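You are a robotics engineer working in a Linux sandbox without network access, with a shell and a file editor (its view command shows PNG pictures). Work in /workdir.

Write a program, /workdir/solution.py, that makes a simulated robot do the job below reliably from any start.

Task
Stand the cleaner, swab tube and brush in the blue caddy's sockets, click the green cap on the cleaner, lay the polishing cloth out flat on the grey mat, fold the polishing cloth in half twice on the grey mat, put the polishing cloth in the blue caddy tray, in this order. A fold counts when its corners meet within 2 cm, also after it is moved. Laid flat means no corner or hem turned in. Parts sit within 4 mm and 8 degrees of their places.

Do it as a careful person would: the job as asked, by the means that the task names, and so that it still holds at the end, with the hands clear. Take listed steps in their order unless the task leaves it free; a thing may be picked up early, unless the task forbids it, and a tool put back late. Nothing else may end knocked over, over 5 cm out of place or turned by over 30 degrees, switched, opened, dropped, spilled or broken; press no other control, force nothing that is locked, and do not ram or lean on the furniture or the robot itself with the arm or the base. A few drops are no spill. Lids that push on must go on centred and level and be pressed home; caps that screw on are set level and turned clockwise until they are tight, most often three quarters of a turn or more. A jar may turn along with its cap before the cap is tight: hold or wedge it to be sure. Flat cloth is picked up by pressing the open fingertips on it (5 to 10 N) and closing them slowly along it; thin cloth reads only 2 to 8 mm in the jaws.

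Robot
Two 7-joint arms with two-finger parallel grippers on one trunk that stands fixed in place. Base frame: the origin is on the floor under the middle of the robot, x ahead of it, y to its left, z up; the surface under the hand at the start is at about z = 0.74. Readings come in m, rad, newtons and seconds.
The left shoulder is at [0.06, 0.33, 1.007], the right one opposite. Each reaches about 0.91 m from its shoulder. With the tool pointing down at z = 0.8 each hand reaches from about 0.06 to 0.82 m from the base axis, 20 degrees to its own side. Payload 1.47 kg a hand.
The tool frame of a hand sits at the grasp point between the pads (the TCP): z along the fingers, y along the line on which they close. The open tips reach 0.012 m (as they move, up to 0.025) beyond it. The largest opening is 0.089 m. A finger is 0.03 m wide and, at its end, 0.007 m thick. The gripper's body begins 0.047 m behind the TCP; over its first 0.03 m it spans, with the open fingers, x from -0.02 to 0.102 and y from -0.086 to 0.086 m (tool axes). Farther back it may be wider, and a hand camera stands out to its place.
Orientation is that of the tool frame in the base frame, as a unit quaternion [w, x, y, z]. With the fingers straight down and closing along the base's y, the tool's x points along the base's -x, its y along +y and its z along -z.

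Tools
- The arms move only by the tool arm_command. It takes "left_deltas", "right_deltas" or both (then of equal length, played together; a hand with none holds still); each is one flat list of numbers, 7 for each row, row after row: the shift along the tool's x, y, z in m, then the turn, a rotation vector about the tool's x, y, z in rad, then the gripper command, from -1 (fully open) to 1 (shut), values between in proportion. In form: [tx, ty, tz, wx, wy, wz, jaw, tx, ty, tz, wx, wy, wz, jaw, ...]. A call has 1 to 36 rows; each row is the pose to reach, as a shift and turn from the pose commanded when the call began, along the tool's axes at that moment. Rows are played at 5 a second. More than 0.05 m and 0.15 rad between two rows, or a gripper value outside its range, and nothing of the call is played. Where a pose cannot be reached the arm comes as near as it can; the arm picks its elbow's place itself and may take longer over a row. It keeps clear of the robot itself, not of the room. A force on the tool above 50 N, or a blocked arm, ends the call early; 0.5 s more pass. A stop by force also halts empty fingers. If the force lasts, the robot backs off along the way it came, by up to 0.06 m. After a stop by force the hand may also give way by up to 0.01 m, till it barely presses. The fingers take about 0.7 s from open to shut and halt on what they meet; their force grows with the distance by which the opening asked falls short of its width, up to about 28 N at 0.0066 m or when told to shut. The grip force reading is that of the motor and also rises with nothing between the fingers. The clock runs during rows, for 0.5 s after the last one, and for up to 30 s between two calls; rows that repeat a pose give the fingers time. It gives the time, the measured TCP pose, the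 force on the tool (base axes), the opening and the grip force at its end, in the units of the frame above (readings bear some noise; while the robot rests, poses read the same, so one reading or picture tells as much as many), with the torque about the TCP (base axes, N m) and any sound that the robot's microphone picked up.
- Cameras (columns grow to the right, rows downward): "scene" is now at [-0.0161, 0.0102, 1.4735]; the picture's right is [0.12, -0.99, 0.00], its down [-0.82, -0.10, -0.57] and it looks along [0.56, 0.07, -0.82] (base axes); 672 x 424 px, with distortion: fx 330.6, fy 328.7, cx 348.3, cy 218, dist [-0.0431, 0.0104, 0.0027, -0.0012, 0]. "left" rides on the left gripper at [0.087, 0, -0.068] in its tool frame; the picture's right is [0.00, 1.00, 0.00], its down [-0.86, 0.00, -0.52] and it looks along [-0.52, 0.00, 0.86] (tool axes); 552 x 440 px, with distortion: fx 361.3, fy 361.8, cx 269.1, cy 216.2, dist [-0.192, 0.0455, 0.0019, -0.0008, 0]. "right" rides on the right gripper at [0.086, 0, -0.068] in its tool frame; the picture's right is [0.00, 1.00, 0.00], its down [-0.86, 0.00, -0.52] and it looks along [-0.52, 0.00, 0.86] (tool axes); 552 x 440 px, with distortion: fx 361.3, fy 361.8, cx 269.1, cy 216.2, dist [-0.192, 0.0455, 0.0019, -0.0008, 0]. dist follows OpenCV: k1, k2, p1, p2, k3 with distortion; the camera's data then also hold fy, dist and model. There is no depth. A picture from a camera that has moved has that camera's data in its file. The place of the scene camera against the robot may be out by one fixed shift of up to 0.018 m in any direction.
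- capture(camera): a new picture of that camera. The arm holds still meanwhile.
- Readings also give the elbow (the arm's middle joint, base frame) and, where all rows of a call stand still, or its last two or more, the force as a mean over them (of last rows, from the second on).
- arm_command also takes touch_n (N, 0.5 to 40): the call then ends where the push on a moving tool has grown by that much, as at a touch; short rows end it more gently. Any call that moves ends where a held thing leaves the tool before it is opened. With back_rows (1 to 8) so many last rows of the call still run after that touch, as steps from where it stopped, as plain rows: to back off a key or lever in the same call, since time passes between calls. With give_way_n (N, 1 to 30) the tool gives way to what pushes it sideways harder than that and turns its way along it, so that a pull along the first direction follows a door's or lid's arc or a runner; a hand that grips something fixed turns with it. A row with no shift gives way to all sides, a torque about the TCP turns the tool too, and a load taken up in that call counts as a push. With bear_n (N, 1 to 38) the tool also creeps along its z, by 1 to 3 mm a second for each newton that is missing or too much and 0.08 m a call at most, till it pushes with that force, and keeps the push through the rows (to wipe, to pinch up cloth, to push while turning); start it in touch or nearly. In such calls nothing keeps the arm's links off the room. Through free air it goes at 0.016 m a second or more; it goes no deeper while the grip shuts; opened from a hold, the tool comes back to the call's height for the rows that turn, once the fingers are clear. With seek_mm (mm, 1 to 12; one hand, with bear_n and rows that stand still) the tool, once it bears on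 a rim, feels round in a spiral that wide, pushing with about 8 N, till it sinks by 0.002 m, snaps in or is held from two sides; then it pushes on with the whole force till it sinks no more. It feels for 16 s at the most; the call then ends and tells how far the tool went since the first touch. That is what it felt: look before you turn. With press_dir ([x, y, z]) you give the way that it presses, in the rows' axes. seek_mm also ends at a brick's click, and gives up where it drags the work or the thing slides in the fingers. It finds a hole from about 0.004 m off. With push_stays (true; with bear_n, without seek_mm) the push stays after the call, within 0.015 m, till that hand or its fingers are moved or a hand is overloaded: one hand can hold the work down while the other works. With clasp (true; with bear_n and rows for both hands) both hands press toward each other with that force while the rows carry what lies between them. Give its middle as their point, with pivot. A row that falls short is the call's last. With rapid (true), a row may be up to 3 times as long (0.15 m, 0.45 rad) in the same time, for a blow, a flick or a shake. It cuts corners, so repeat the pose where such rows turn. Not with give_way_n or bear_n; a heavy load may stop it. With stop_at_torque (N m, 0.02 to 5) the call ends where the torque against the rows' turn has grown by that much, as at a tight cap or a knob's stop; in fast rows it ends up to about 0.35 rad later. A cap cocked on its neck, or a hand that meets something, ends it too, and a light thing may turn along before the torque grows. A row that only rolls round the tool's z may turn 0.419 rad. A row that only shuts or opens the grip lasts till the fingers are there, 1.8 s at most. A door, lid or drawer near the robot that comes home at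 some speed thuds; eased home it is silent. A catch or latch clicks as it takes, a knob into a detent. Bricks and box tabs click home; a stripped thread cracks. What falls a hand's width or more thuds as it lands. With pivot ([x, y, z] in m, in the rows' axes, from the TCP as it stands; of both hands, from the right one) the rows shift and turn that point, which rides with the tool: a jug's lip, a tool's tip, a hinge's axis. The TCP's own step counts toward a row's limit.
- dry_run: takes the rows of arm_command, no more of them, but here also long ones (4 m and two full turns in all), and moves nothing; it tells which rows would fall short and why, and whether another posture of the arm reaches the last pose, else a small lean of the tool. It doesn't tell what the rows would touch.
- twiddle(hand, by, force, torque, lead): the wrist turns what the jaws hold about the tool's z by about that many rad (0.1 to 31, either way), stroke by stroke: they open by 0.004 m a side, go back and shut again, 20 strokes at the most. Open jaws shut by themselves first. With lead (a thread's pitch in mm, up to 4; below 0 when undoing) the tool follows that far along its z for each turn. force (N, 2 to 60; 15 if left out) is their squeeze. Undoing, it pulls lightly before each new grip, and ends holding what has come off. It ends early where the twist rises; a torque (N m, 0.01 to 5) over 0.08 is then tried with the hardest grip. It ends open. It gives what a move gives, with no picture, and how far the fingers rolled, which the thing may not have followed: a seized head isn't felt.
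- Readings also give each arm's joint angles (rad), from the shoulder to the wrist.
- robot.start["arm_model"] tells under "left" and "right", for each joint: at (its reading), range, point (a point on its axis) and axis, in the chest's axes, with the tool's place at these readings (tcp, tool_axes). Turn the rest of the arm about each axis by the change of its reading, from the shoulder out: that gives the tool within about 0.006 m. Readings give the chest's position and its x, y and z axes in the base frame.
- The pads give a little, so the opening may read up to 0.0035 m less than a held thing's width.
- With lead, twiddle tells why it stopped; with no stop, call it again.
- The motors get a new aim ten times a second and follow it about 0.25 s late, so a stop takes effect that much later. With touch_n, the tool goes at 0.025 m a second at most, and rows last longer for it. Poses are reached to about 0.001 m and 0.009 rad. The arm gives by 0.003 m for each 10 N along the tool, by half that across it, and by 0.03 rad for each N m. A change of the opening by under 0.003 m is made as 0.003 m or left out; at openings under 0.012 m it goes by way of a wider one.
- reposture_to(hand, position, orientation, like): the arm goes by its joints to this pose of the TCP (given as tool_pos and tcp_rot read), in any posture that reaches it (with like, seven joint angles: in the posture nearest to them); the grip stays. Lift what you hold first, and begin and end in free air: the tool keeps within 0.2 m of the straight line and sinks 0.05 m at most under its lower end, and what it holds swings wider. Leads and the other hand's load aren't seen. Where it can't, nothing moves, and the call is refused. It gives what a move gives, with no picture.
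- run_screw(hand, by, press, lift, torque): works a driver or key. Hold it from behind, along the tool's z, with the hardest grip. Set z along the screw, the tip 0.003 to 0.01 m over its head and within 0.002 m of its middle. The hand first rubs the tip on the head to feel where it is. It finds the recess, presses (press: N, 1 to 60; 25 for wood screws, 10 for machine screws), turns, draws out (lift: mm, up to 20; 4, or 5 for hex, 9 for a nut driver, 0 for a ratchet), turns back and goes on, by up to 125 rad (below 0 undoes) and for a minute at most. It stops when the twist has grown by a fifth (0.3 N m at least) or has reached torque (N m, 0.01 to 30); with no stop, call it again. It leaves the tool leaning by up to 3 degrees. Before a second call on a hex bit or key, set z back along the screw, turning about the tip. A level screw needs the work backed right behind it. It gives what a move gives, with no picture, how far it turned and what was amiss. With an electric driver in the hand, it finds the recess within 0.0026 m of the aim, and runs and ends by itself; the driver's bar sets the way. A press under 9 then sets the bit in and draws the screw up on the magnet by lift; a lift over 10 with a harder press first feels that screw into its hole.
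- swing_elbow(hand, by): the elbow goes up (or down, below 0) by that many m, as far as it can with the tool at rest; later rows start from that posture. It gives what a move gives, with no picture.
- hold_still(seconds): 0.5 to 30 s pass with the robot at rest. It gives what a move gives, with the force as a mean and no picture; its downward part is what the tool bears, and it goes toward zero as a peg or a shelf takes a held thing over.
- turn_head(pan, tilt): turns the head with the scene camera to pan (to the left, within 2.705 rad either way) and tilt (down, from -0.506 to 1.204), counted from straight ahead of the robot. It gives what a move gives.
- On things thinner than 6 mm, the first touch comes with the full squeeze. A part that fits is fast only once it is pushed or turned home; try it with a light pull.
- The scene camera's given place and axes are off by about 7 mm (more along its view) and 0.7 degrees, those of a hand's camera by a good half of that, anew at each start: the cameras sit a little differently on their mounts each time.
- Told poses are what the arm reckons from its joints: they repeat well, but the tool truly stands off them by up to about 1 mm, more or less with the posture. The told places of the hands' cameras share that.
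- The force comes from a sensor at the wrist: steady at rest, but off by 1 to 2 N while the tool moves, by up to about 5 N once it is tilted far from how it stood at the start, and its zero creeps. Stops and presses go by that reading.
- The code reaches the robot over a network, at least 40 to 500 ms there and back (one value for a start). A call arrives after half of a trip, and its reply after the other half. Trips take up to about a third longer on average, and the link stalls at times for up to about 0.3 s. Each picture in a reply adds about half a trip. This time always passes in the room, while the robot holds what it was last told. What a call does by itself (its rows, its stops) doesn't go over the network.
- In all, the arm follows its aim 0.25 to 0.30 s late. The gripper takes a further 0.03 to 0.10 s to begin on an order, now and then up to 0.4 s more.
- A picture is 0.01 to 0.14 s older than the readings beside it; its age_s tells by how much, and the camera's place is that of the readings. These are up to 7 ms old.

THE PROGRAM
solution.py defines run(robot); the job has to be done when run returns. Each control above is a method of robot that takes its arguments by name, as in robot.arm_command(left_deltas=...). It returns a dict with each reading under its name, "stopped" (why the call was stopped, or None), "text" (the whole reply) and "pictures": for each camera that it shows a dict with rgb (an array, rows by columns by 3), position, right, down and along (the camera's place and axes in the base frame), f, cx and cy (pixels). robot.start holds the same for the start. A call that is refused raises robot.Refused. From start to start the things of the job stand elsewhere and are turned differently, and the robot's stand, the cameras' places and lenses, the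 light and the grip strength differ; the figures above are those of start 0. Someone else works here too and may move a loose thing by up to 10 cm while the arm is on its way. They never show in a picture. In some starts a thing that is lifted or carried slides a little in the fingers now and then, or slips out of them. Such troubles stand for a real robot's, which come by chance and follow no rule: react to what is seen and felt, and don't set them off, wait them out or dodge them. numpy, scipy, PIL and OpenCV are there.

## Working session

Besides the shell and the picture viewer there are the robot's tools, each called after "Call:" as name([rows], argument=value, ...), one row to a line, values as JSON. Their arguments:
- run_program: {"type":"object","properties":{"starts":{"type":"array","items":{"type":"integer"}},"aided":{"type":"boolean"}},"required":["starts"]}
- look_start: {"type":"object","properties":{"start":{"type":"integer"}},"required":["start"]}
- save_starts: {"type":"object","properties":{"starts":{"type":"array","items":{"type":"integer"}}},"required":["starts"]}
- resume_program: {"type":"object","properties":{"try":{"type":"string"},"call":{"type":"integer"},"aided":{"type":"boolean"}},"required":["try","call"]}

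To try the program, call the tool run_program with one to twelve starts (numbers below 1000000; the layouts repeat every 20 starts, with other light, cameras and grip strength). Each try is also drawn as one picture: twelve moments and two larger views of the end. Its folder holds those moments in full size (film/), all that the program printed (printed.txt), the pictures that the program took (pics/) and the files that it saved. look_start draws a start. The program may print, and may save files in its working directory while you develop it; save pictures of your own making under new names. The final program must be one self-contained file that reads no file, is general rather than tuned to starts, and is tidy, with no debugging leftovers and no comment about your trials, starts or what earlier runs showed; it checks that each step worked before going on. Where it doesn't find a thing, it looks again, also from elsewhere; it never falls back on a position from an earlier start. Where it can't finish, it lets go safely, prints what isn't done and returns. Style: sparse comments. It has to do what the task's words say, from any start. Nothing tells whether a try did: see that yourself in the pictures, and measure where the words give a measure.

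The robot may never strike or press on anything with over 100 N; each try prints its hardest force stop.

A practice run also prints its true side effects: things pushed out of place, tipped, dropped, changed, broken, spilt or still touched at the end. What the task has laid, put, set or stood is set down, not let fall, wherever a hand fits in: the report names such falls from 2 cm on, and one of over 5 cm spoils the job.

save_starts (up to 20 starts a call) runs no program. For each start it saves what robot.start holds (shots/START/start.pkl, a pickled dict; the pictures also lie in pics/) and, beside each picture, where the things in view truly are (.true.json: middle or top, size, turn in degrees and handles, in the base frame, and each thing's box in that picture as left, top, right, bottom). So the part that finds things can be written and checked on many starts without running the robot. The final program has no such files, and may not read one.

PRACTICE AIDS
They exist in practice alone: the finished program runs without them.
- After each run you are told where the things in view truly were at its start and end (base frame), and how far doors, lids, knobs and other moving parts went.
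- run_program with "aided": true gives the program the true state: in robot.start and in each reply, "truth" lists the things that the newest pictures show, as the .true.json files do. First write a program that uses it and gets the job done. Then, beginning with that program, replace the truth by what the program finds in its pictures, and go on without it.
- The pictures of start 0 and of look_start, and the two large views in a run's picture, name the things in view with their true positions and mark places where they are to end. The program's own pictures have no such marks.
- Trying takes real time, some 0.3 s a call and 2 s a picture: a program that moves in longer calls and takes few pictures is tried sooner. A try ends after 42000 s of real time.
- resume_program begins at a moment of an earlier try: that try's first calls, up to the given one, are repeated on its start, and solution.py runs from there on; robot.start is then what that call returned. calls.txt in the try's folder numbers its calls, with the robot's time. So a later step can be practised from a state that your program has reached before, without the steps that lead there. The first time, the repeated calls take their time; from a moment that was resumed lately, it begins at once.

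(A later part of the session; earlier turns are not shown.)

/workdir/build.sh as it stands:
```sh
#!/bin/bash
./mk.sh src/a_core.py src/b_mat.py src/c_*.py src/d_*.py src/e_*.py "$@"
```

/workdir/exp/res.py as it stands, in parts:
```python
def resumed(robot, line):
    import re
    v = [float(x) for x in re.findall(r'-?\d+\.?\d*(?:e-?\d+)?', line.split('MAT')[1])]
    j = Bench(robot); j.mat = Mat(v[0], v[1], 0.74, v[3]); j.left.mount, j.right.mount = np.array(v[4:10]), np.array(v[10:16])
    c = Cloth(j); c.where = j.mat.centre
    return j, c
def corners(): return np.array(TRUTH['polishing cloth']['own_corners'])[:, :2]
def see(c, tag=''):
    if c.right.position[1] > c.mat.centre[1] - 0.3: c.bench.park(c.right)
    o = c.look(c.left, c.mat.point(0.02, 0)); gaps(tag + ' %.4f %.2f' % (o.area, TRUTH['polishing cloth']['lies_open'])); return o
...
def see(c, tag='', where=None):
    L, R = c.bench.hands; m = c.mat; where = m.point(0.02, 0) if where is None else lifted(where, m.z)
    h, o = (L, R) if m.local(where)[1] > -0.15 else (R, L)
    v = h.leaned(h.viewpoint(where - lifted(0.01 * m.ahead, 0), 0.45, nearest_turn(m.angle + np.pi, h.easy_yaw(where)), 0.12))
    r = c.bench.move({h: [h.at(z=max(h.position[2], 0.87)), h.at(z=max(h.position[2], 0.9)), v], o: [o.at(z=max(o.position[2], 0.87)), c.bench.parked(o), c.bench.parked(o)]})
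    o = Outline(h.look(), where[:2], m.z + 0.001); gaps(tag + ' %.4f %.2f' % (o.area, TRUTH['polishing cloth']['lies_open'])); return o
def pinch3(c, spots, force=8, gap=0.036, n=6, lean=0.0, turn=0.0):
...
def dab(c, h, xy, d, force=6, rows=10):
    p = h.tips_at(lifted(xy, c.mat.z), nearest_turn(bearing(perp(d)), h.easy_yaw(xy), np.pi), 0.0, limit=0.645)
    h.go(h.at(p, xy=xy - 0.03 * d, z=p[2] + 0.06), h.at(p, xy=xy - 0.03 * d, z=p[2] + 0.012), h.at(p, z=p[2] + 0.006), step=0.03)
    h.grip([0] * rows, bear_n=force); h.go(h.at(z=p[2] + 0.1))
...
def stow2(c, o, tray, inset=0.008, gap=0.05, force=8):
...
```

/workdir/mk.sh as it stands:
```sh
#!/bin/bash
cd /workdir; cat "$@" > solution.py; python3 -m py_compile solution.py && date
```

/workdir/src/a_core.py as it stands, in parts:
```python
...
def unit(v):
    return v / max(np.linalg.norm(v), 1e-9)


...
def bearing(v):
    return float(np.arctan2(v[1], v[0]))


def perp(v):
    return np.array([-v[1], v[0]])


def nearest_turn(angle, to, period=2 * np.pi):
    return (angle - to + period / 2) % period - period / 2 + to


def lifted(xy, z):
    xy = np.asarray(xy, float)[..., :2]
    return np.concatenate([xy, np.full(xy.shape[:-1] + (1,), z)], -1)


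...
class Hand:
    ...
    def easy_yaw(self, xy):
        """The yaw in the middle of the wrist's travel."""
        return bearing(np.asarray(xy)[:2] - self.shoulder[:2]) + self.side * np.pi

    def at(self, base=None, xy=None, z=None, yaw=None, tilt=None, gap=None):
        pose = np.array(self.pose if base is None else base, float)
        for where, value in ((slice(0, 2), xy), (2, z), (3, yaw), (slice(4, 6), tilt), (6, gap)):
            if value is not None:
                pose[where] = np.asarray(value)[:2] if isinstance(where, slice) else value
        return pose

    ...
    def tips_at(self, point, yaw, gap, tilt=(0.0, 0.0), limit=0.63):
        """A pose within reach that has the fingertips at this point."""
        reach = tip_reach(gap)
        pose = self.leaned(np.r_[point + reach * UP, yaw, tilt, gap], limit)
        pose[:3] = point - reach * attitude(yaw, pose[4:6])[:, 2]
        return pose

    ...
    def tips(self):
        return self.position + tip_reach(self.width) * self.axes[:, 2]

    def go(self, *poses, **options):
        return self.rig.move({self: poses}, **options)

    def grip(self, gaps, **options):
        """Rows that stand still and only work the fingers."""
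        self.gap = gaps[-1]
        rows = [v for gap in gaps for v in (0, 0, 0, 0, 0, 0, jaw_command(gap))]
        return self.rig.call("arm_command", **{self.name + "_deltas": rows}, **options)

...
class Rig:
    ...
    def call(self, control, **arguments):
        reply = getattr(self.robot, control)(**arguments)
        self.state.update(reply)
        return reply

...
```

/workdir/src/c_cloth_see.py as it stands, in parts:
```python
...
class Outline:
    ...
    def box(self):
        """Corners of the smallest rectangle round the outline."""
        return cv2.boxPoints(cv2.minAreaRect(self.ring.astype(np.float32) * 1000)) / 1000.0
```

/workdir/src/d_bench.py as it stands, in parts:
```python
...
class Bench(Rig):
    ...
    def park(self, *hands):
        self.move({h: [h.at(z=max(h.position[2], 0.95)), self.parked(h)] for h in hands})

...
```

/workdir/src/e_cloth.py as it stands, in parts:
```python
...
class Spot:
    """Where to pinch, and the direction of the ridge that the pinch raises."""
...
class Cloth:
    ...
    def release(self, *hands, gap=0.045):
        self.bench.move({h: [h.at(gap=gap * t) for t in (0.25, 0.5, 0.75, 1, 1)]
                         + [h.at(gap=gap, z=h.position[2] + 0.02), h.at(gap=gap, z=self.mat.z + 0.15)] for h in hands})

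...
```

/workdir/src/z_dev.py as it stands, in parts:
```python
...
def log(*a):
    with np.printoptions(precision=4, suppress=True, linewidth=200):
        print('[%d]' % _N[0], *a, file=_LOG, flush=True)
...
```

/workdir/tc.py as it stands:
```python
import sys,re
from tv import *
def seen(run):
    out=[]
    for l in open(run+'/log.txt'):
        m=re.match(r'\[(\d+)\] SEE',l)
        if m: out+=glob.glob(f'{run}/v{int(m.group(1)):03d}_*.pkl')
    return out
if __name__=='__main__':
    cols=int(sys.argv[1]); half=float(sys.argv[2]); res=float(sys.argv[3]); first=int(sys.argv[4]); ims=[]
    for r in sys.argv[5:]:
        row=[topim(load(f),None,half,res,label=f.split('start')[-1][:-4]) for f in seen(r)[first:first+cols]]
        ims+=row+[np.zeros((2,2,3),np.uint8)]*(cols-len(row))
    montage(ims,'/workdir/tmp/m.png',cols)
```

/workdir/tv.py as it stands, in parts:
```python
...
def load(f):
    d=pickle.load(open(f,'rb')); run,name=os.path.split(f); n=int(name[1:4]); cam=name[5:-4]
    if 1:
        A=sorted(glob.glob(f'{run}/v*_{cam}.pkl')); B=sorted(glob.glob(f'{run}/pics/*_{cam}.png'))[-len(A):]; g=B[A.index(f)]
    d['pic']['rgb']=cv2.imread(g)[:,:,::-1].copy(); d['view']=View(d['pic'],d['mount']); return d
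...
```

View /workdir/tmp/m.png

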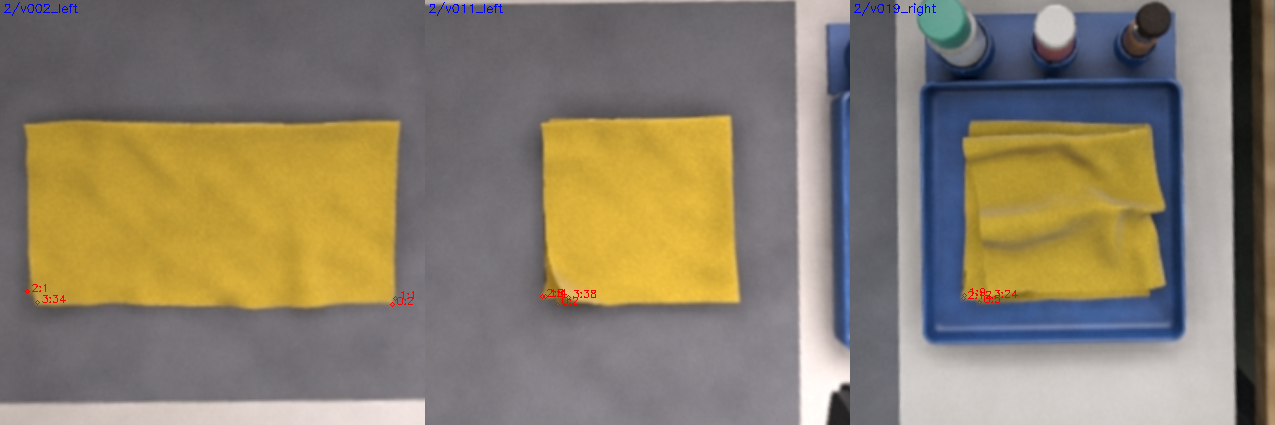

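```bash
cd /workdir
python - <<'E'
import glob,re,numpy as np
from tc import *
for r in sorted(glob.glob('runs/007_*'),key=lambda s:int(s.split('start')[1])):
    out=[]
    for f in seen(r):
        d=pickle.load(open(f,'rb')); t=d['truth'].get('polishing cloth')
        if not t: continue
        C=np.array(t['own_corners']); out.append('%s %d%% %s'%(f[-12:-9] if 'left' in f else f[-13:-10],100*t['lies_open'],','.join('%d'%round(1000*(z-0.74)) for z in C[:,2])))
    print(r[-7:],' | '.join(out))
E
```

```text
_start0 069 27% 1,15,3,1 | 079 31% 1,1,25,1 | 092 47% 1,1,22,10 | 101 45% 8,1,16,9 | 111 39% 14,1,1,1 | 126 46% 6,15,5,3 | 136 34% 24,5,6,1 | 144 35% 1,5,6,1 | 154 31% 7,1,5,12 | 167 53% 6,4,6,4
_start1 066 27% 1,15,1,3 | 076 36% 1,1,1,1 | 090 60% 7,1,1,3 | 099 65% 21,1,12,3 | 114 87% 1,1,21,1 | 123 88% 12,1,9,1 | 138 87% 8,1,6,1 | 152 87% 7,3,8,1 | 162 36% 3,12,31,22 | 176 41% 1,3,19,14
_start2 066 25% 1,12,1,1 | 076 38% 1,1,2,1 | 089 55% 9,1,1,31 | 098 55% 4,1,5,32 | 112 89% 3,7,7,1 | 126 78% 5,1,1,3 | 134 79% 5,1,1,1 | 148 87% 9,2,5,2 | 158 39% 1,19,6,2 | 166 39% 1,19,2,2 | 176 42% 18,2,8,2 | 184 43% 18,2,8,2
_start3 066 26% 1,14,1,1 | 076 42% 3,1,1,4 | 090 51% 3,4,4,2 | 099 51% 10,4,1,2 | 114 91% 15,1,1,4 | 123 91% 8,1,13,4 | 138 86% 10,1,8,5 | 147 92% 7,1,7,4 | 162 91% 8,1,13,6 | 177 89% 9,1,13,17
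_start4 066 25% 1,2,1,1 | 076 38% 1,1,2,1 | 091 52% 1,1,4,5 | 100 50% 5,1,4,5 | 114 80% 14,11,9,10 | 128 78% 12,10,12,12 | 142 85% 2,14,9,1 | 156 81% 1,17,21,1 | 166 27% 6,27,36,29 | 179 59% 1,1,27,10
_start5 068 28% 1,8,1,1 | 078 38% 3,1,7,1 | 092 50% 1,8,1,4 | 101 49% 9,8,1,4 | 115 78% 1,4,3,1 | 130 71% 6,1,13,1 | 144 77% 1,3,5,12 | 154 35% 1,28,35,15 | 168 57% 1,13,21,25
_start6 069 24% 1,11,1,7 | 079 28% 1,1,1,1 | 092 55% 1,2,1,1 | 108 33% 1,30,1,1 | 119 47% 30,13,1,1 | 132 56% 5,1,2,1 | 146 76% 1,1,1,1 | 155 74% 2,1,1,1 | 164 74% 2,1,1,1 | 172 74% 2,1,1,1 | 181 74% 2,1,1,1
_start7 069 26% 1,14,1,9 | 079 37% 9,1,4,1 | 093 51% 19,1,1,2 | 102 51% 21,1,7,2 | 117 71% 1,1,5,6 | 131 71% 1,1,3,4 | 147 33% 17,6,18,5 | 157 31% 7,11,41,2 | 161 34% 7,11,23,2 | 171 40% 15,1,1,19 | 185 75% 8,1,10,5
_start8 068 28% 1,20,1,19 | 078 31% 1,2,18,1 | 091 45% 1,1,1,2 | 100 46% 1,1,1,2 | 110 28% 1,1,3,14 | 118 30% 4,1,2,13 | 126 30% 4,1,1,9 | 136 28% 1,1,4,1 | 144 30% 1,1,5,1 | 154 27% 20,7,28,1 | 169 37% 9,20,1,1
_start9 066 26% 1,17,1,4 | 076 32% 2,6,1,21 | 090 51% 2,4,2,2 | 104 69% 2,3,3,1 | 118 95% 7,17,1,4 | 135 40% 5,1,21,10 | 144 40% 2,4,16,5 | 154 33% 1,16,33,1 | 168 63% 1,14,9,6
start12 066 28% 1,13,1,1 | 076 33% 1,1,1,1 | 089 43% 1,1,1,7 | 099 35% 1,1,20,2 | 113 63% 30,1,1,20 | 122 62% 30,1,11,20 | 137 87% 1,1,6,1 | 151 94% 2,3,7,1 | 160 91% 3,1,7,1 | 175 90% 2,1,11,1
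start18 071 27% 1,7,1,1 | 082 43% 1,1,1,1 | 096 60% 5,1,1,3 | 105 61% 4,1,1,4 | 114 63% 3,1,6,3 | 124 64% 4,1,6,3 | 133 63% 4,1,5,3 | 142 63% 4,1,5,3 | 151 63% 4,1,5,3 | 160 63% 4,1,5,3
```

```bash
cd /workdir && grep -E "^\[(3|15|27|39)\]" runs/009_start2/log.txt | cut -c1-120; cat > exp/e15.py <<'E'
def run(robot):
    j, c = resumed(robot, '''[23] MAT [0.5199 0.1421] 0.738919277667884 0.010295809069379616 [-0.0052  0.0011 -0.0062 -0.0088  0.0057 -0.0113] [ 0.0008 -0.003   0.0028 -0.0022  0.0078 -0.007 ]''')
    L, R = j.hands; tray = np.array([0.525, -0.164])
    o = see(c, 'start')
    stow2(c, o, tray, inset=0.025, gap=0.07, force=8); see(c, 'tray', tray)
E
./build.sh src/z_dev.py exp/res.py exp/e15.py
```

```text
[3]   . l t270 r21 [ 0.391  0.254  0.77   2.272 -0.005 -0.002  0.036] w 0.0355 F [-0.3 -0.3 -0.2]   
[3]   . r t270 r21 [ 0.392  0.029  0.77  -2.407  0.005  0.004  0.036] w 0.036 F [-0.1  0.2  0.1]   
[15]   . l t309 r335 [ 0.61   0.25   0.77   4.179  0.003 -0.001  0.036] w 0.0355 F [-0.5 -0.1  0. ]   
[15]   . r t309 r335 [ 0.626  0.022  0.771 -4.068  0.008 -0.002  0.036] w 0.036 F [-0.2  0.1  0.1]   
[27]   . l t353 r685 [0.534 0.244 0.772 5.063 0.003 0.    0.036] w 0.036 F [-0.7 -0.9  0.1]   
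[27]   . r t353 r685 [ 0.476  0.037  0.769 -2.358  0.001 -0.002  0.036] w 0.0364 F [-0.5  0.1  0. ]   
[39]   . l t395 r1007 [0.593 0.248 0.771 4.089 0.003 0.004 0.036] w 0.0364 F [-0.5 -0.8 -0.1]   
[39]   . r t395 r1007 [ 0.606  0.037  0.77  -4.059  0.003 -0.004  0.036] w 0.036 F [-0.7  0.4  0.1]   
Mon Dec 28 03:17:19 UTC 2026
```

Call:
resume_program(try="015_start2", call=175, aided=true)

```text
start 2: the program ran to its end; ended at 500 s after 10 calls; force stops 0; side effects: none; picture: runs/016_start2/film.png
truly, at the start (base frame, m): screen cleaner middle [0.334, -0.077, 0.791], turned -174.0 degrees; swab tube middle [0.319, 0.025, 0.779], turned 59.0 degrees; dust brush middle [0.353, -0.272, 0.79], turned -119.0 degrees; cleaner cap middle [0.386, -0.149, 0.754], turned 160.0 degrees; polishing cloth middle [0.481, 0.357, 0.756], its own corners [[0.452, 0.328, 0.741], [0.505, 0.28, 0.752], [0.574, 0.447, 0.741], [0.433, 0.388, 0.741]], 25% lying open; grey mat top [0.52, 0.14, 0.74], turned -90.0 degrees; blue caddy tray top [0.525, -0.165, 0.744], turned -90.0 degrees; cleaning caddy middle [0.553, -0.165, 0.756], turned -90.0 degrees; bench supply middle [0.546, -0.43, 0.81], turned -90.0 degrees; dead battery middle [0.416, 0.538, 0.742], turned -90.0 degrees; red test lead middle [0.38, -0.466, 0.743]
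truly, at the end (base frame, m): screen cleaner middle [0.652, -0.098, 0.795], turned -166.0 degrees; swab tube middle [0.653, -0.168, 0.783], turned 24.0 degrees; dust brush middle [0.653, -0.23, 0.794], turned -117.0 degrees; cleaner cap middle [0.652, -0.098, 0.838], turned 146.0 degrees; polishing cloth middle [0.524, -0.181, 0.756], its own corners [[0.475, -0.112, 0.745], [0.486, -0.107, 0.746], [0.482, -0.104, 0.746], [0.467, -0.116, 0.754]], 20% lying open; grey mat top [0.52, 0.14, 0.74], turned -90.0 degrees; blue caddy tray top [0.525, -0.165, 0.744], turned -90.0 degrees; dead battery middle [0.416, 0.538, 0.742], turned -90.0 degrees; smartphone cover middle [0.435, 0.62, 0.744], turned -90.0 degrees; coil plate middle [0.555, 0.62, 0.743], turned -90.0 degrees; cleaning caddy middle [0.553, -0.165, 0.756], turned -90.0 degrees; connector bracket middle [0.625, 0.62, 0.742], turned -90.0 degrees; bench supply middle [0.546, -0.43, 0.81], turned -90.0 degrees
```

```bash
cd /workdir && R=$(ls -d runs/*|tail -1); cut -c1-130 $R/log.txt ; python tc.py 3 0.14 0.0008 0 $R
```

```text
[1]   . l t474 r375 [0.521 0.141 1.099 3.154 0.311 0.006 0.089] w 0.0888 F [-0.1 -1.2 -0.3]   
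[1]   . r t474 r375 [ 0.38  -0.218  1.02  -2.694 -0.007 -0.006  0.089] w 0.0888 F [-0.6  0.3  0.1]   
[2]   pic left [[0.458, 0.155, 0.742], [0.465, 0.165, 0.744], [0.466, 0.167, 0.748], [0.473, 0.147, 0.778]] 0.26 0.778
[2] SEE start 0.0226 0.26 [40. 12.  5. 37.] [16. 39.]
[3]   . l t478 r388 [ 0.382  0.503  1.021  2.694 -0.003  0.003  0.089] w 0.0888 F [-0.1 -0.9 -0.5]   
[4]   . r t482 r400 [ 0.535  0.037  0.769 -1.557  0.003  0.     0.07 ] w 0.0708 F [-0.8  0.6 -0.1]   
[5]   . r t487 r478 [ 0.537  0.038  0.77  -1.565  0.013  0.004  0.   ] w 0.0056 F [-0.4  0.5  7.1] {'bear_n': 8}  
[6]   . r t489 r498 [ 0.535  0.036  0.778 -1.562  0.007  0.001  0.   ] w 0.0053 F [-0.5  0.2  0. ]   
[7]   . r t492 r554 [ 0.526 -0.234  0.777 -1.568 -0.001  0.001  0.   ] w 0.0053 F [0.5 3.8 1.5]   
[7] None
[8]   . r t495 r607 [ 0.526 -0.236  0.89  -1.568 -0.001  0.001  0.03 ] w 0.03 F [-0.3  0.  -0.1]   
[9]   . l t499 r614 [ 0.38   0.503  1.02   2.704 -0.004  0.001  0.089] w 0.0888 F [-0.2 -1.1 -0.2]   
[9]   . r t499 r614 [ 0.508 -0.164  1.099 -3.131  0.307  0.006  0.089] w 0.0888 F [-0.2 -0.3  0. ]   
[10]   pic right [[0.475, -0.112, 0.745], [0.486, -0.107, 0.746], [0.482, -0.104, 0.746], [0.467, -0.116, 0.754]] 0.2 0.792
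[10] SEE tray 0.0165 0.20 [13. 12.  5. 21.] [11. 22.]
```

View /workdir/tmp/m.png

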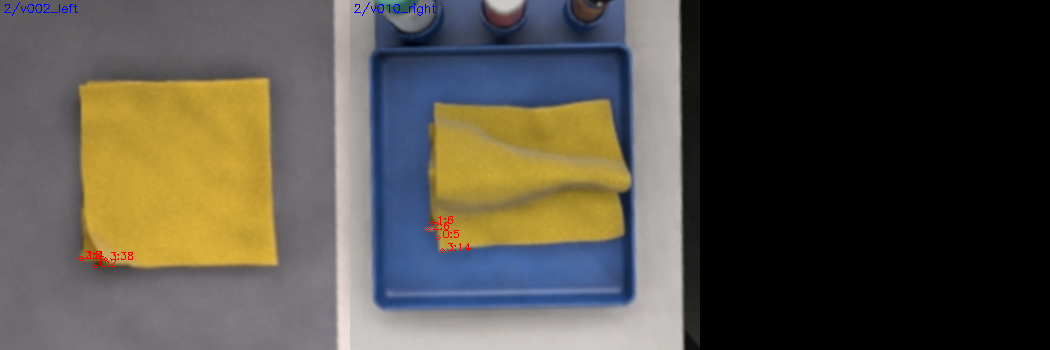

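```bash
cd /workdir
cat >> exp/res.py <<'E'
def stow3(c, o, tray, gap=0.036, force=8, tilt=0.08):
    L, R = c.bench.hands; m = c.mat; box = o.box()
    edge = min(((box[k] + box[k - 1]) / 2 for k in range(4)), key=lambda p: p[1]); d = unit(edge - box.mean(0))
    c.bench.park(L)
    yaw = nearest_turn(bearing(perp(d)), R.easy_yaw(edge), np.pi)
    def P(g, up): return R.tips_at(lifted(edge + (0.004 - gap + g / 2) * d, m.z + up), yaw, g, -tilt * d, limit=0.645)
    R.go(P(gap, 0.08), P(gap, 0.008))
    R.grip([gap] * 7, bear_n=force); dz = R.tips[2] - m.z
    R.go(*[P(g, dz - 0.0024) for g in list(np.linspace(gap, 0, 9)) + [0, 0]])
    R.go(R.at(z=m.z + 0.05), step=0.015); end = tray + [-0.012, -0.052]; w = nearest_turn(np.pi, yaw)
    log(R.go(R.tips_at(lifted(tray + [-0.012, 0.15], m.z + 0.045), w, 0.0), R.tips_at(lifted(end + [0, 0.08], m.z + 0.045), w, 0.0), R.tips_at(lifted(end, m.z + 0.014), w, 0.0), step=0.025))
    c.release(R, gap=0.045)
E
sed -i 's/stow2(c, o, tray, inset=0.025, gap=0.07, force=8)/stow3(c, o, tray)/' exp/e15.py
./build.sh src/z_dev.py exp/res.py exp/e15.py
```

```text
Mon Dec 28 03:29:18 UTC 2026
```

Call:
resume_program(try="015_start2", call=175, aided=true)

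```text
start 2: the program ran to its end; ended at 498 s after 11 calls; force stops 0; side effects: none; picture: runs/017_start2/film.png
truly, at the start (base frame, m): screen cleaner middle [0.334, -0.077, 0.791], turned -174.0 degrees; swab tube middle [0.319, 0.025, 0.779], turned 59.0 degrees; dust brush middle [0.353, -0.272, 0.79], turned -119.0 degrees; cleaner cap middle [0.386, -0.149, 0.754], turned 160.0 degrees; polishing cloth middle [0.481, 0.357, 0.756], its own corners [[0.452, 0.328, 0.741], [0.505, 0.28, 0.752], [0.574, 0.447, 0.741], [0.433, 0.388, 0.741]], 25% lying open; grey mat top [0.52, 0.14, 0.74], turned -90.0 degrees; blue caddy tray top [0.525, -0.165, 0.744], turned -90.0 degrees; cleaning caddy middle [0.553, -0.165, 0.756], turned -90.0 degrees; bench supply middle [0.546, -0.43, 0.81], turned -90.0 degrees; dead battery middle [0.416, 0.538, 0.742], turned -90.0 degrees; red test lead middle [0.38, -0.466, 0.743]
truly, at the end (base frame, m): screen cleaner middle [0.652, -0.098, 0.795], turned -166.0 degrees; swab tube middle [0.653, -0.167, 0.783], turned 24.0 degrees; dust brush middle [0.653, -0.229, 0.794], turned -117.0 degrees; cleaner cap middle [0.652, -0.098, 0.838], turned 146.0 degrees; polishing cloth middle [0.514, -0.16, 0.749], its own corners [[0.444, -0.087, 0.746], [0.452, -0.084, 0.751], [0.453, -0.084, 0.754], [0.483, -0.12, 0.78]], 26% lying open; grey mat top [0.52, 0.14, 0.74], turned -90.0 degrees; blue caddy tray top [0.525, -0.164, 0.744], turned -90.0 degrees; dead battery middle [0.416, 0.538, 0.742], turned -90.0 degrees; smartphone cover middle [0.435, 0.62, 0.744], turned -90.0 degrees; coil plate middle [0.555, 0.62, 0.743], turned -90.0 degrees; cleaning caddy middle [0.553, -0.164, 0.756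], turned -90.0 degrees; connector bracket middle [0.625, 0.62, 0.742], turned -90.0 degrees; bench supply middle [0.546, -0.43, 0.81], turned -90.0 degrees
```

```bash
cd /workdir && R=$(ls -d runs/*|tail -1); cut -c1-130 $R/log.txt|tail -12 ; python tc.py 3 0.14 0.0008 0 $R
```

```text
[3]   . l t478 r16 [ 0.382  0.504  1.02   2.696 -0.003 -0.003  0.089] w 0.0888 F [ 0.1 -0.6  0. ]   
[4]   . r t481 r28 [ 0.535  0.023  0.774 -3.13  -0.     0.082  0.036] w 0.0355 F [-0.5  0.3  0.1]   
[5]   . r t483 r52 [ 0.536  0.025  0.766 -3.13   0.002  0.082  0.036] w 0.036 F [-2.9 -2.1  8.4] {'bear_n': 8}  
[6]   . r t486 r113 [ 0.536  0.041  0.769 -3.126  0.011  0.09   0.   ] w 0.0079 F [-0.4 -3.5 13.1]   
[7]   . r t487 r133 [ 0.533  0.041  0.78  -3.124 -0.001  0.082  0.   ] w 0.0043 F [-0.6  0.3 -0.1]   
[8]   . r t490 r203 [ 0.513 -0.215  0.781 -3.146  0.008  0.002  0.   ] w 0.0048 F [-0.4  2.9  2.9]   
[8] None
[9]   . r t495 r257 [ 0.513 -0.216  0.889 -3.146 -0.    -0.004  0.045] w 0.0449 F [-0.5  0.   0. ]   
[10]   . l t497 r261 [ 0.38   0.503  1.02   2.696 -0.004  0.001  0.089] w 0.0888 F [-0.2 -1.2 -0.4]   
[10]   . r t497 r261 [ 0.507 -0.165  1.098 -3.129  0.309  0.006  0.089] w 0.0888 F [-0.4  0.   0.4]   
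[11]   pic right [[0.444, -0.087, 0.746], [0.452, -0.084, 0.751], [0.453, -0.084, 0.754], [0.483, -0.12, 0.78]] 0.26 0.78
[11] SEE tray 0.0224 0.26 [61. 10.  3. 54.] [12. 56.]
```

View /workdir/tmp/m.png

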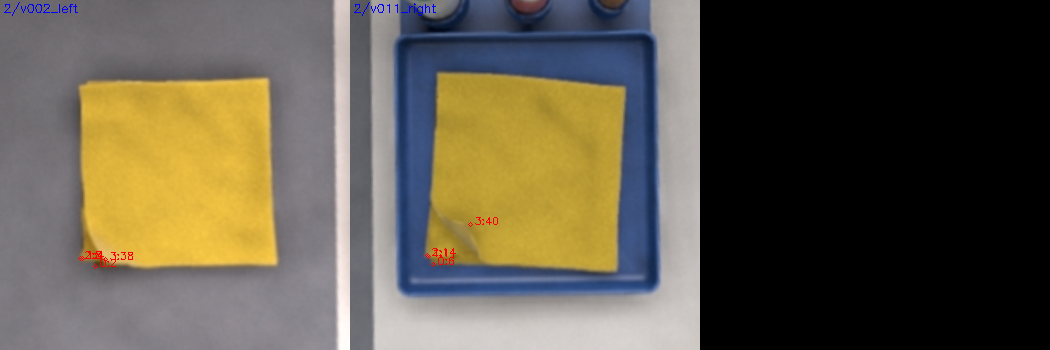

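```bash
cd /workdir
cat > exp/e16.py <<'E'
def run(robot):
    j, c = resumed(robot, '''[23] MAT [0.5199 0.1421] 0.738919277667884 0.010295809069379616 [-0.0052  0.0011 -0.0062 -0.0088  0.0057 -0.0113] [ 0.0008 -0.003   0.0028 -0.0022  0.0078 -0.007 ]''')
    L, R = j.hands; m = c.mat
    o = see(c, 'start'); C = corners(); d = unit(np.array([-1., 1]))
    dab(c, L, C[2] - 0.008 * d, d, rows=8); L.go(L.at(z=m.z + 0.03)); L.grip([0] * 5, bear_n=6, push_stays=True); j.call('hold_still', seconds=20); L.go(L.at(z=m.z + 0.1))
    o = see(c, 'dab20')
    j.call('hold_still', seconds=8); o = see(c, 'wait'); C = corners()
    pinch3(c, {L: Spot(C[2] - 0.035 * d, perp(d))}); j.call('hold_still', seconds=3); L.go(L.at(z=m.z + 0.028)); c.release(L, gap=0.04); o = see(c, 'pinched')
E
./build.sh src/z_dev.py exp/res.py exp/e16.py
```

```text
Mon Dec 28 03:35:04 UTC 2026
```

Call:
resume_program(try="012_start2", call=165, aided=true)

```text
start 2: the program ran to its end; ended at 506 s after 22 calls; force stops 0; side effects: none; picture: runs/018_start2/film.png
truly, at the start (base frame, m): screen cleaner middle [0.334, -0.077, 0.791], turned -174.0 degrees; swab tube middle [0.319, 0.025, 0.779], turned 59.0 degrees; dust brush middle [0.353, -0.272, 0.79], turned -119.0 degrees; cleaner cap middle [0.386, -0.149, 0.754], turned 160.0 degrees; polishing cloth middle [0.481, 0.357, 0.756], its own corners [[0.452, 0.328, 0.741], [0.505, 0.28, 0.752], [0.574, 0.447, 0.741], [0.433, 0.388, 0.741]], 25% lying open; grey mat top [0.52, 0.14, 0.74], turned -90.0 degrees; blue caddy tray top [0.525, -0.165, 0.744], turned -90.0 degrees; cleaning caddy middle [0.553, -0.165, 0.756], turned -90.0 degrees; bench supply middle [0.546, -0.43, 0.81], turned -90.0 degrees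; dead battery middle [0.416, 0.538, 0.742], turned -90.0 degrees; red test lead middle [0.38, -0.466, 0.743]
truly, at the end (base frame, m): screen cleaner middle [0.652, -0.098, 0.795], turned -166.0 degrees; swab tube middle [0.653, -0.167, 0.783], turned 24.0 degrees; dust brush middle [0.653, -0.229, 0.794], turned -117.0 degrees; cleaner cap middle [0.652, -0.098, 0.838], turned 146.0 degrees; polishing cloth middle [0.487, 0.152, 0.743], its own corners [[0.42, 0.004, 0.742], [0.423, 0.002, 0.741], [0.418, 0.298, 0.742], [0.423, 0.282, 0.75]], 51% lying open; grey mat top [0.52, 0.14, 0.74], turned -90.0 degrees; blue caddy tray top [0.525, -0.164, 0.744], turned -90.0 degrees; cleaning caddy middle [0.553, -0.164, 0.756], turned -90.0 degrees; bench supply middle [0.546, -0.43, 0.81], turned -90.0 degrees; red test lead middle [0.38, -0.466, 0.743]; black test lead middle [0.275, -0.466, 0.743]
```

```bash
cd /workdir && R=$(ls -d runs/*|tail -1); cut -c1-150 $R/log.txt | grep -v '\. r' ; python tc.py 4 0.17 0.0009 0 $R
```

```text
[1]   . l t438 r18 [0.522 0.142 1.098 3.154 0.309 0.002 0.089] w 0.0888 F [-0.8 -0.8 -0.2]   
[2]   pic left [[0.419, -0.002, 0.742], [0.423, -0.004, 0.741], [0.429, 0.291, 0.741], [0.432, 0.273, 0.774]] 0.5 0.774
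[2] SEE start 0.0431 0.50 [277.   5. 295.  38.] [293. 279.]
[3]   . l t442 r32 [0.435 0.286 0.772 3.926 0.002 0.001 0.   ] w 0.0 F [-0.6 -1.2  0. ]   
[4]   . l t444 r54 [0.436 0.286 0.767 3.927 0.002 0.001 0.   ] w 0.0 F [-1.2 -0.6  5.6] {'bear_n': 6}  
[5]   . l t446 r67 [0.435 0.285 0.862 3.927 0.004 0.002 0.   ] w 0.0 F [-0.5 -0.7 -0.1]   
[6]   . l t447 r77 [ 0.434  0.286  0.77   3.927 -0.001  0.002  0.   ] w 0.0 F [-0.3 -0.9 -0.1]   
[7]   . l t449 r92 [0.435 0.286 0.767 3.927 0.002 0.001 0.   ] w 0.0 F [-1.3 -0.6  5.9] {'bear_n': 6, 'push_stays': True}  
[9]   . l t471 r248 [0.434 0.285 0.838 3.926 0.004 0.002 0.   ] w 0.0 F [-0.4 -1.   0.1]   
[10]   . l t473 r255 [0.524 0.143 1.098 3.152 0.305 0.006 0.089] w 0.0883 F [-0.1 -1.1 -0.7]   
[11]   pic left [[0.419, -0.002, 0.742], [0.423, -0.004, 0.741], [0.427, 0.29, 0.741], [0.425, 0.281, 0.759]] 0.5 0.759
[11] SEE dab20 0.0433 0.50 [284.   5. 294.  20.] [292. 286.]
[13]   . l t484 r277 [0.523 0.141 1.098 3.154 0.307 0.006 0.089] w 0.0883 F [ 0.1 -0.8 -0.3]   
[14]   pic left [[0.419, -0.002, 0.742], [0.423, -0.004, 0.741], [0.427, 0.29, 0.741], [0.425, 0.281, 0.759]] 0.5 0.759
[14] SEE wait 0.0432 0.50 [284.   5. 294.  20.] [292. 286.]
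[15]   . l t488 r294 [0.453 0.265 0.773 3.921 0.004 0.002 0.036] w 0.036 F [-0.2 -1.1 -0.3]   
[15] None
[16]   . l t493 r340 [ 0.454  0.266  0.767  3.921  0.003 -0.003  0.   ] w 0.0029 F [-0.7 -0.4  7.3] {'bear_n': 8}  
[17]   . l t494 r353 [ 0.452  0.265  0.793  3.921  0.001 -0.002  0.   ] w 0.0029 F [-0.5 -1.2 -0.4]   
[17] PINCH [0.0029]
[19]   . l t499 r386 [ 0.452  0.266  0.768  3.921  0.003 -0.003  0.   ] w 0.0029 F [ 0.1 -0.6  0. ]   
[20]   . l t503 r405 [ 0.453  0.265  0.89   3.921  0.001 -0.002  0.04 ] w 0.0404 F [ 0.1 -0.7 -0.2]   
[21]   . l t505 r410 [0.522 0.143 1.099 3.16  0.307 0.005 0.089] w 0.0888 F [ 0.4 -0.8 -0.7]   
[22]   pic left [[0.42, 0.004, 0.742], [0.423, 0.002, 0.741], [0.418, 0.298, 0.742], [0.423, 0.282, 0.75]] 0.51 0.754
[22] SEE pinched 0.0433 0.51 [278.   4. 296.  19.] [294. 280.]
```

View /workdir/tmp/m.png

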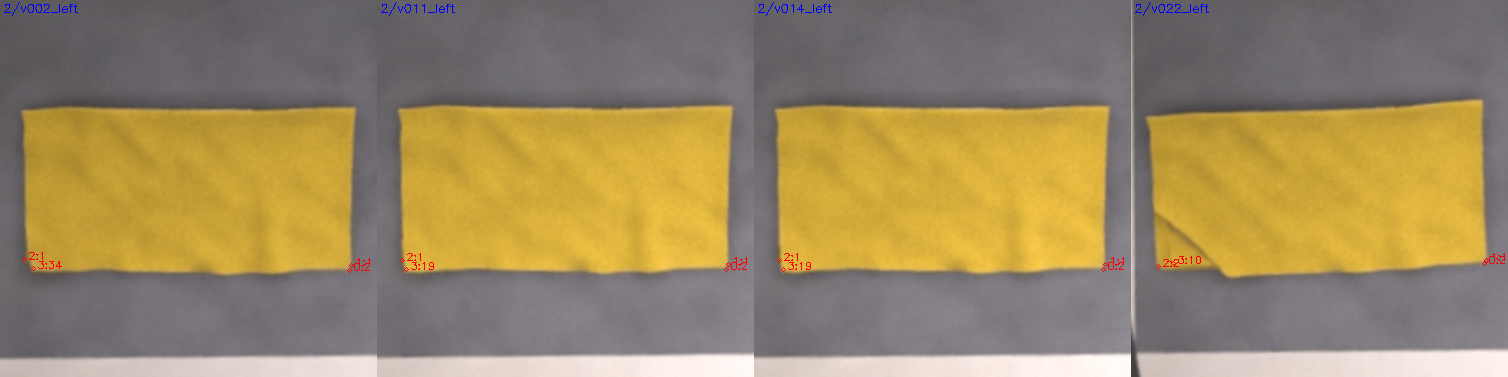

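```bash
cd /workdir
cat src/b_mat.py src/c_caddy.py; cp src/e_cloth.py exp/old_cloth.py
```

```text
# ---------------------------------------------------------------- the mat

MAT_SIDE = 0.36


class Mat:
    """The grey mat; its frame (ahead, left, up from its middle) is the frame of the work."""

    def __init__(self, x, y, z, angle):
        self.centre, self.z, self.angle = np.array([x, y]), z, angle
        self.ahead = heading(angle)
        self.left = perp(self.ahead)

    def point(self, ahead=0.0, left=0.0, up=0.0):
        return lifted(self.centre + ahead * self.ahead + left * self.left, self.z + up)

    def local(self, xy):
        return (np.asarray(xy)[..., :2] - self.centre) @ np.array([self.ahead, self.left]).T


def plan_grid(centre, half, cell, z):
    """Points of a level square, x along the rows and y along the columns."""
    steps = np.arange(-half, half + cell / 2, cell)
    return lifted(np.stack(np.meshgrid(steps, steps, indexing="ij"), -1) + np.asarray(centre)[:2], z)


def chroma(rgb):
    rgb = np.asarray(rgb, np.float32)
    return np.ptp(rgb, axis=-1) / (rgb.max(-1) + 8)


def rough_mat(view, z):
    """The square that is plain grey inside and lighter all round, or None."""
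    cell, best = 0.005, (0.0, None)
    grid = plan_grid((0.55, 0.0), 0.6, cell, z)
    plan = view.sample(view.rgb, grid).astype(np.float32)
    light = np.log(plan.mean(-1) + 5)
    plain = ((chroma(plan) < 0.3) & (plan.mean(-1) > 35)).astype(np.float32)
    along = np.linspace(-0.16, 0.16, 17)
    for angle in np.radians(np.arange(-20, 21, 4)):
        score = np.zeros_like(light)
        for normal in (heading(angle + k * np.pi / 2) for k in range(4)):
            def shifted(image, out, side):
                return np.roll(image, tuple(-np.rint((out * normal + side * perp(normal)) / cell).astype(int)), (0, 1))
            for side in along:
                inner, outer = MAT_SIDE / 2 - 0.008, MAT_SIDE / 2 + 0.008
                step = np.clip(shifted(light, outer, side) - shifted(light, inner, side), -0.3, 0.3) / 0.3
                score += step * shifted(plain, outer, side) * shifted(plain, inner, side) / (4 * len(along))
        where = np.unravel_index(np.argmax(score), score.shape)
        if score[where] > best[0]:
            best = (score[where], Mat(*grid[where], angle))
    return best[1] if best[0] > 0.4 else None


def mat_edge_pixels(view, mat, search):
    """Pixels on the mat's four edges, and the edge that each belongs to."""
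    pixels, edges = [], []
    across = np.arange(-search - 0.004, search + 0.004, 0.0005)
    for k in range(4):
        normal = heading(mat.angle + k * np.pi / 2)
        feet = mat.centre + MAT_SIDE / 2 * normal + np.linspace(-0.168, 0.168, 43)[:, None] * perp(normal)
        strips = view.sample(view.rgb.astype(np.float32), lifted(feet[:, None] + across[:, None] * normal, mat.z))
        slopes = ndimage.gaussian_filter1d(strips.mean(-1), 2.0, order=1)
        for foot, strip, slope in zip(feet, strips, slopes):
            i = 8 + int(np.argmax(slope[8:-8]))
            inner, outer = strip[i - 8], strip[i + 8]
            if inner.mean() > 35 and 1.2 < outer.mean() / inner.mean() < 2.6 and chroma([inner, outer]).max() < 0.3:
                weight = np.maximum(slope[i - 6:i + 7] - 0.3 * slope[i], 0)
                offset = weight @ across[i - 6:i + 7] / weight.sum()
                pixels.append(view.project(lifted(foot + offset * normal, mat.z)))
                edges.append(k)
    return np.reshape(pixels, (-1, 2)), np.array(edges, int)


def calibrate(pictures, mat):
    """Fit the mat and each camera's mount to the mat's edges. pictures: one list for each camera."""
    def mount(x, n):
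        return x[5 + 6 * n:11 + 6 * n]

    def misfit(x, found):
        errors = []
        for n, picture, (pixels, edges) in found:
            normals = heading(x[3] + edges * np.pi / 2).T
            points = View(picture, mount(x, n)).on_plane(pixels, x[2])[:, :2]
            errors.append((np.sum((points - x[:2]) * normals, 1) - MAT_SIDE / 2 - x[4]) / 0.0004)
        spread = np.r_[0.001, np.tile([0.004] * 3 + [0.008] * 3, len(pictures))]
        return np.concatenate(errors + [x[4:] / spread])

    x = np.r_[mat.centre, mat.z, mat.angle, np.zeros(1 + 6 * len(pictures))]
    for search in (0.035, 0.012, 0.004):
        found = [(n, p, mat_edge_pixels(View(p, mount(x, n)), Mat(*x[:4]), search))
                 for n, shots in enumerate(pictures) for p in shots]
        fit = least_squares(misfit, x, args=(found,), loss="cauchy", f_scale=search * 250, x_scale=0.001)
        x = fit.x
    good = np.abs(fit.fun) < 2.5
    if good.sum() < 50 * len(found) or good.mean() < 0.7:
        return None, []
    return Mat(*x[:4]), [mount(x, n) for n in range(len(pictures))]


# ---------------------------------------------------------------- seeing the caddy

RIM_HEIGHT, FLOOR_HEIGHT = 0.032, 0.004


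def blueness(rgb):
    red, green, blue = np.moveaxis(np.asarray(rgb, np.float32), -1, 0)
    return (blue - red) / (blue + 8)


def fit_ring(view, guess, z, radius, search=0.012):
    """Centre of a socket's bright rim of this outer radius near guess, or None."""
    cell = 0.0005
    grid = plan_grid(guess, search + radius + 0.002, cell, z)
    plan = view.sample(view.rgb.astype(np.float32), grid)
    light = np.log(plan.mean(-1) + 5)
    distance = np.linalg.norm(plan_grid((0, 0), radius + 0.001, cell, 0), axis=-1)
    rim, bore = np.abs(distance - radius + 0.0016) < 0.001, np.abs(distance - radius + 0.0062) < 0.001
    score = cv2.filter2D(light, -1, rim / rim.sum() - bore / bore.sum())
    score *= cv2.filter2D((blueness(plan) > 0.2).astype(np.float32), -1, rim / rim.sum()) ** 4
    score[np.linalg.norm(grid[..., :2] - guess[:2], axis=-1) > search] = 0
    centre = grid[np.unravel_index(np.argmax(score), score.shape)][:2]
    spokes = heading(np.linspace(0, 2 * np.pi, 72, endpoint=False)).T
    radii = np.arange(radius - 0.008, radius - 0.001, 0.0001)
    profile = view.sample(view.rgb.mean(-1).astype(np.float32), lifted(centre + spokes[:, None] * radii[:, None], z))
    slope = ndimage.gaussian_filter1d(profile, 4, order=1)
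    points = centre + spokes * radii[slope.argmax(1), None]
    fit = least_squares(lambda c: np.linalg.norm(points - c[:2], axis=1) - c[2], np.r_[centre, radius - 0.004],
                        loss="cauchy", f_scale=0.0003)
    if score.max() < 0.15 or np.mean(np.abs(fit.fun) < 0.0007) < 0.55:
        return None
    return fit.x[:2]
```

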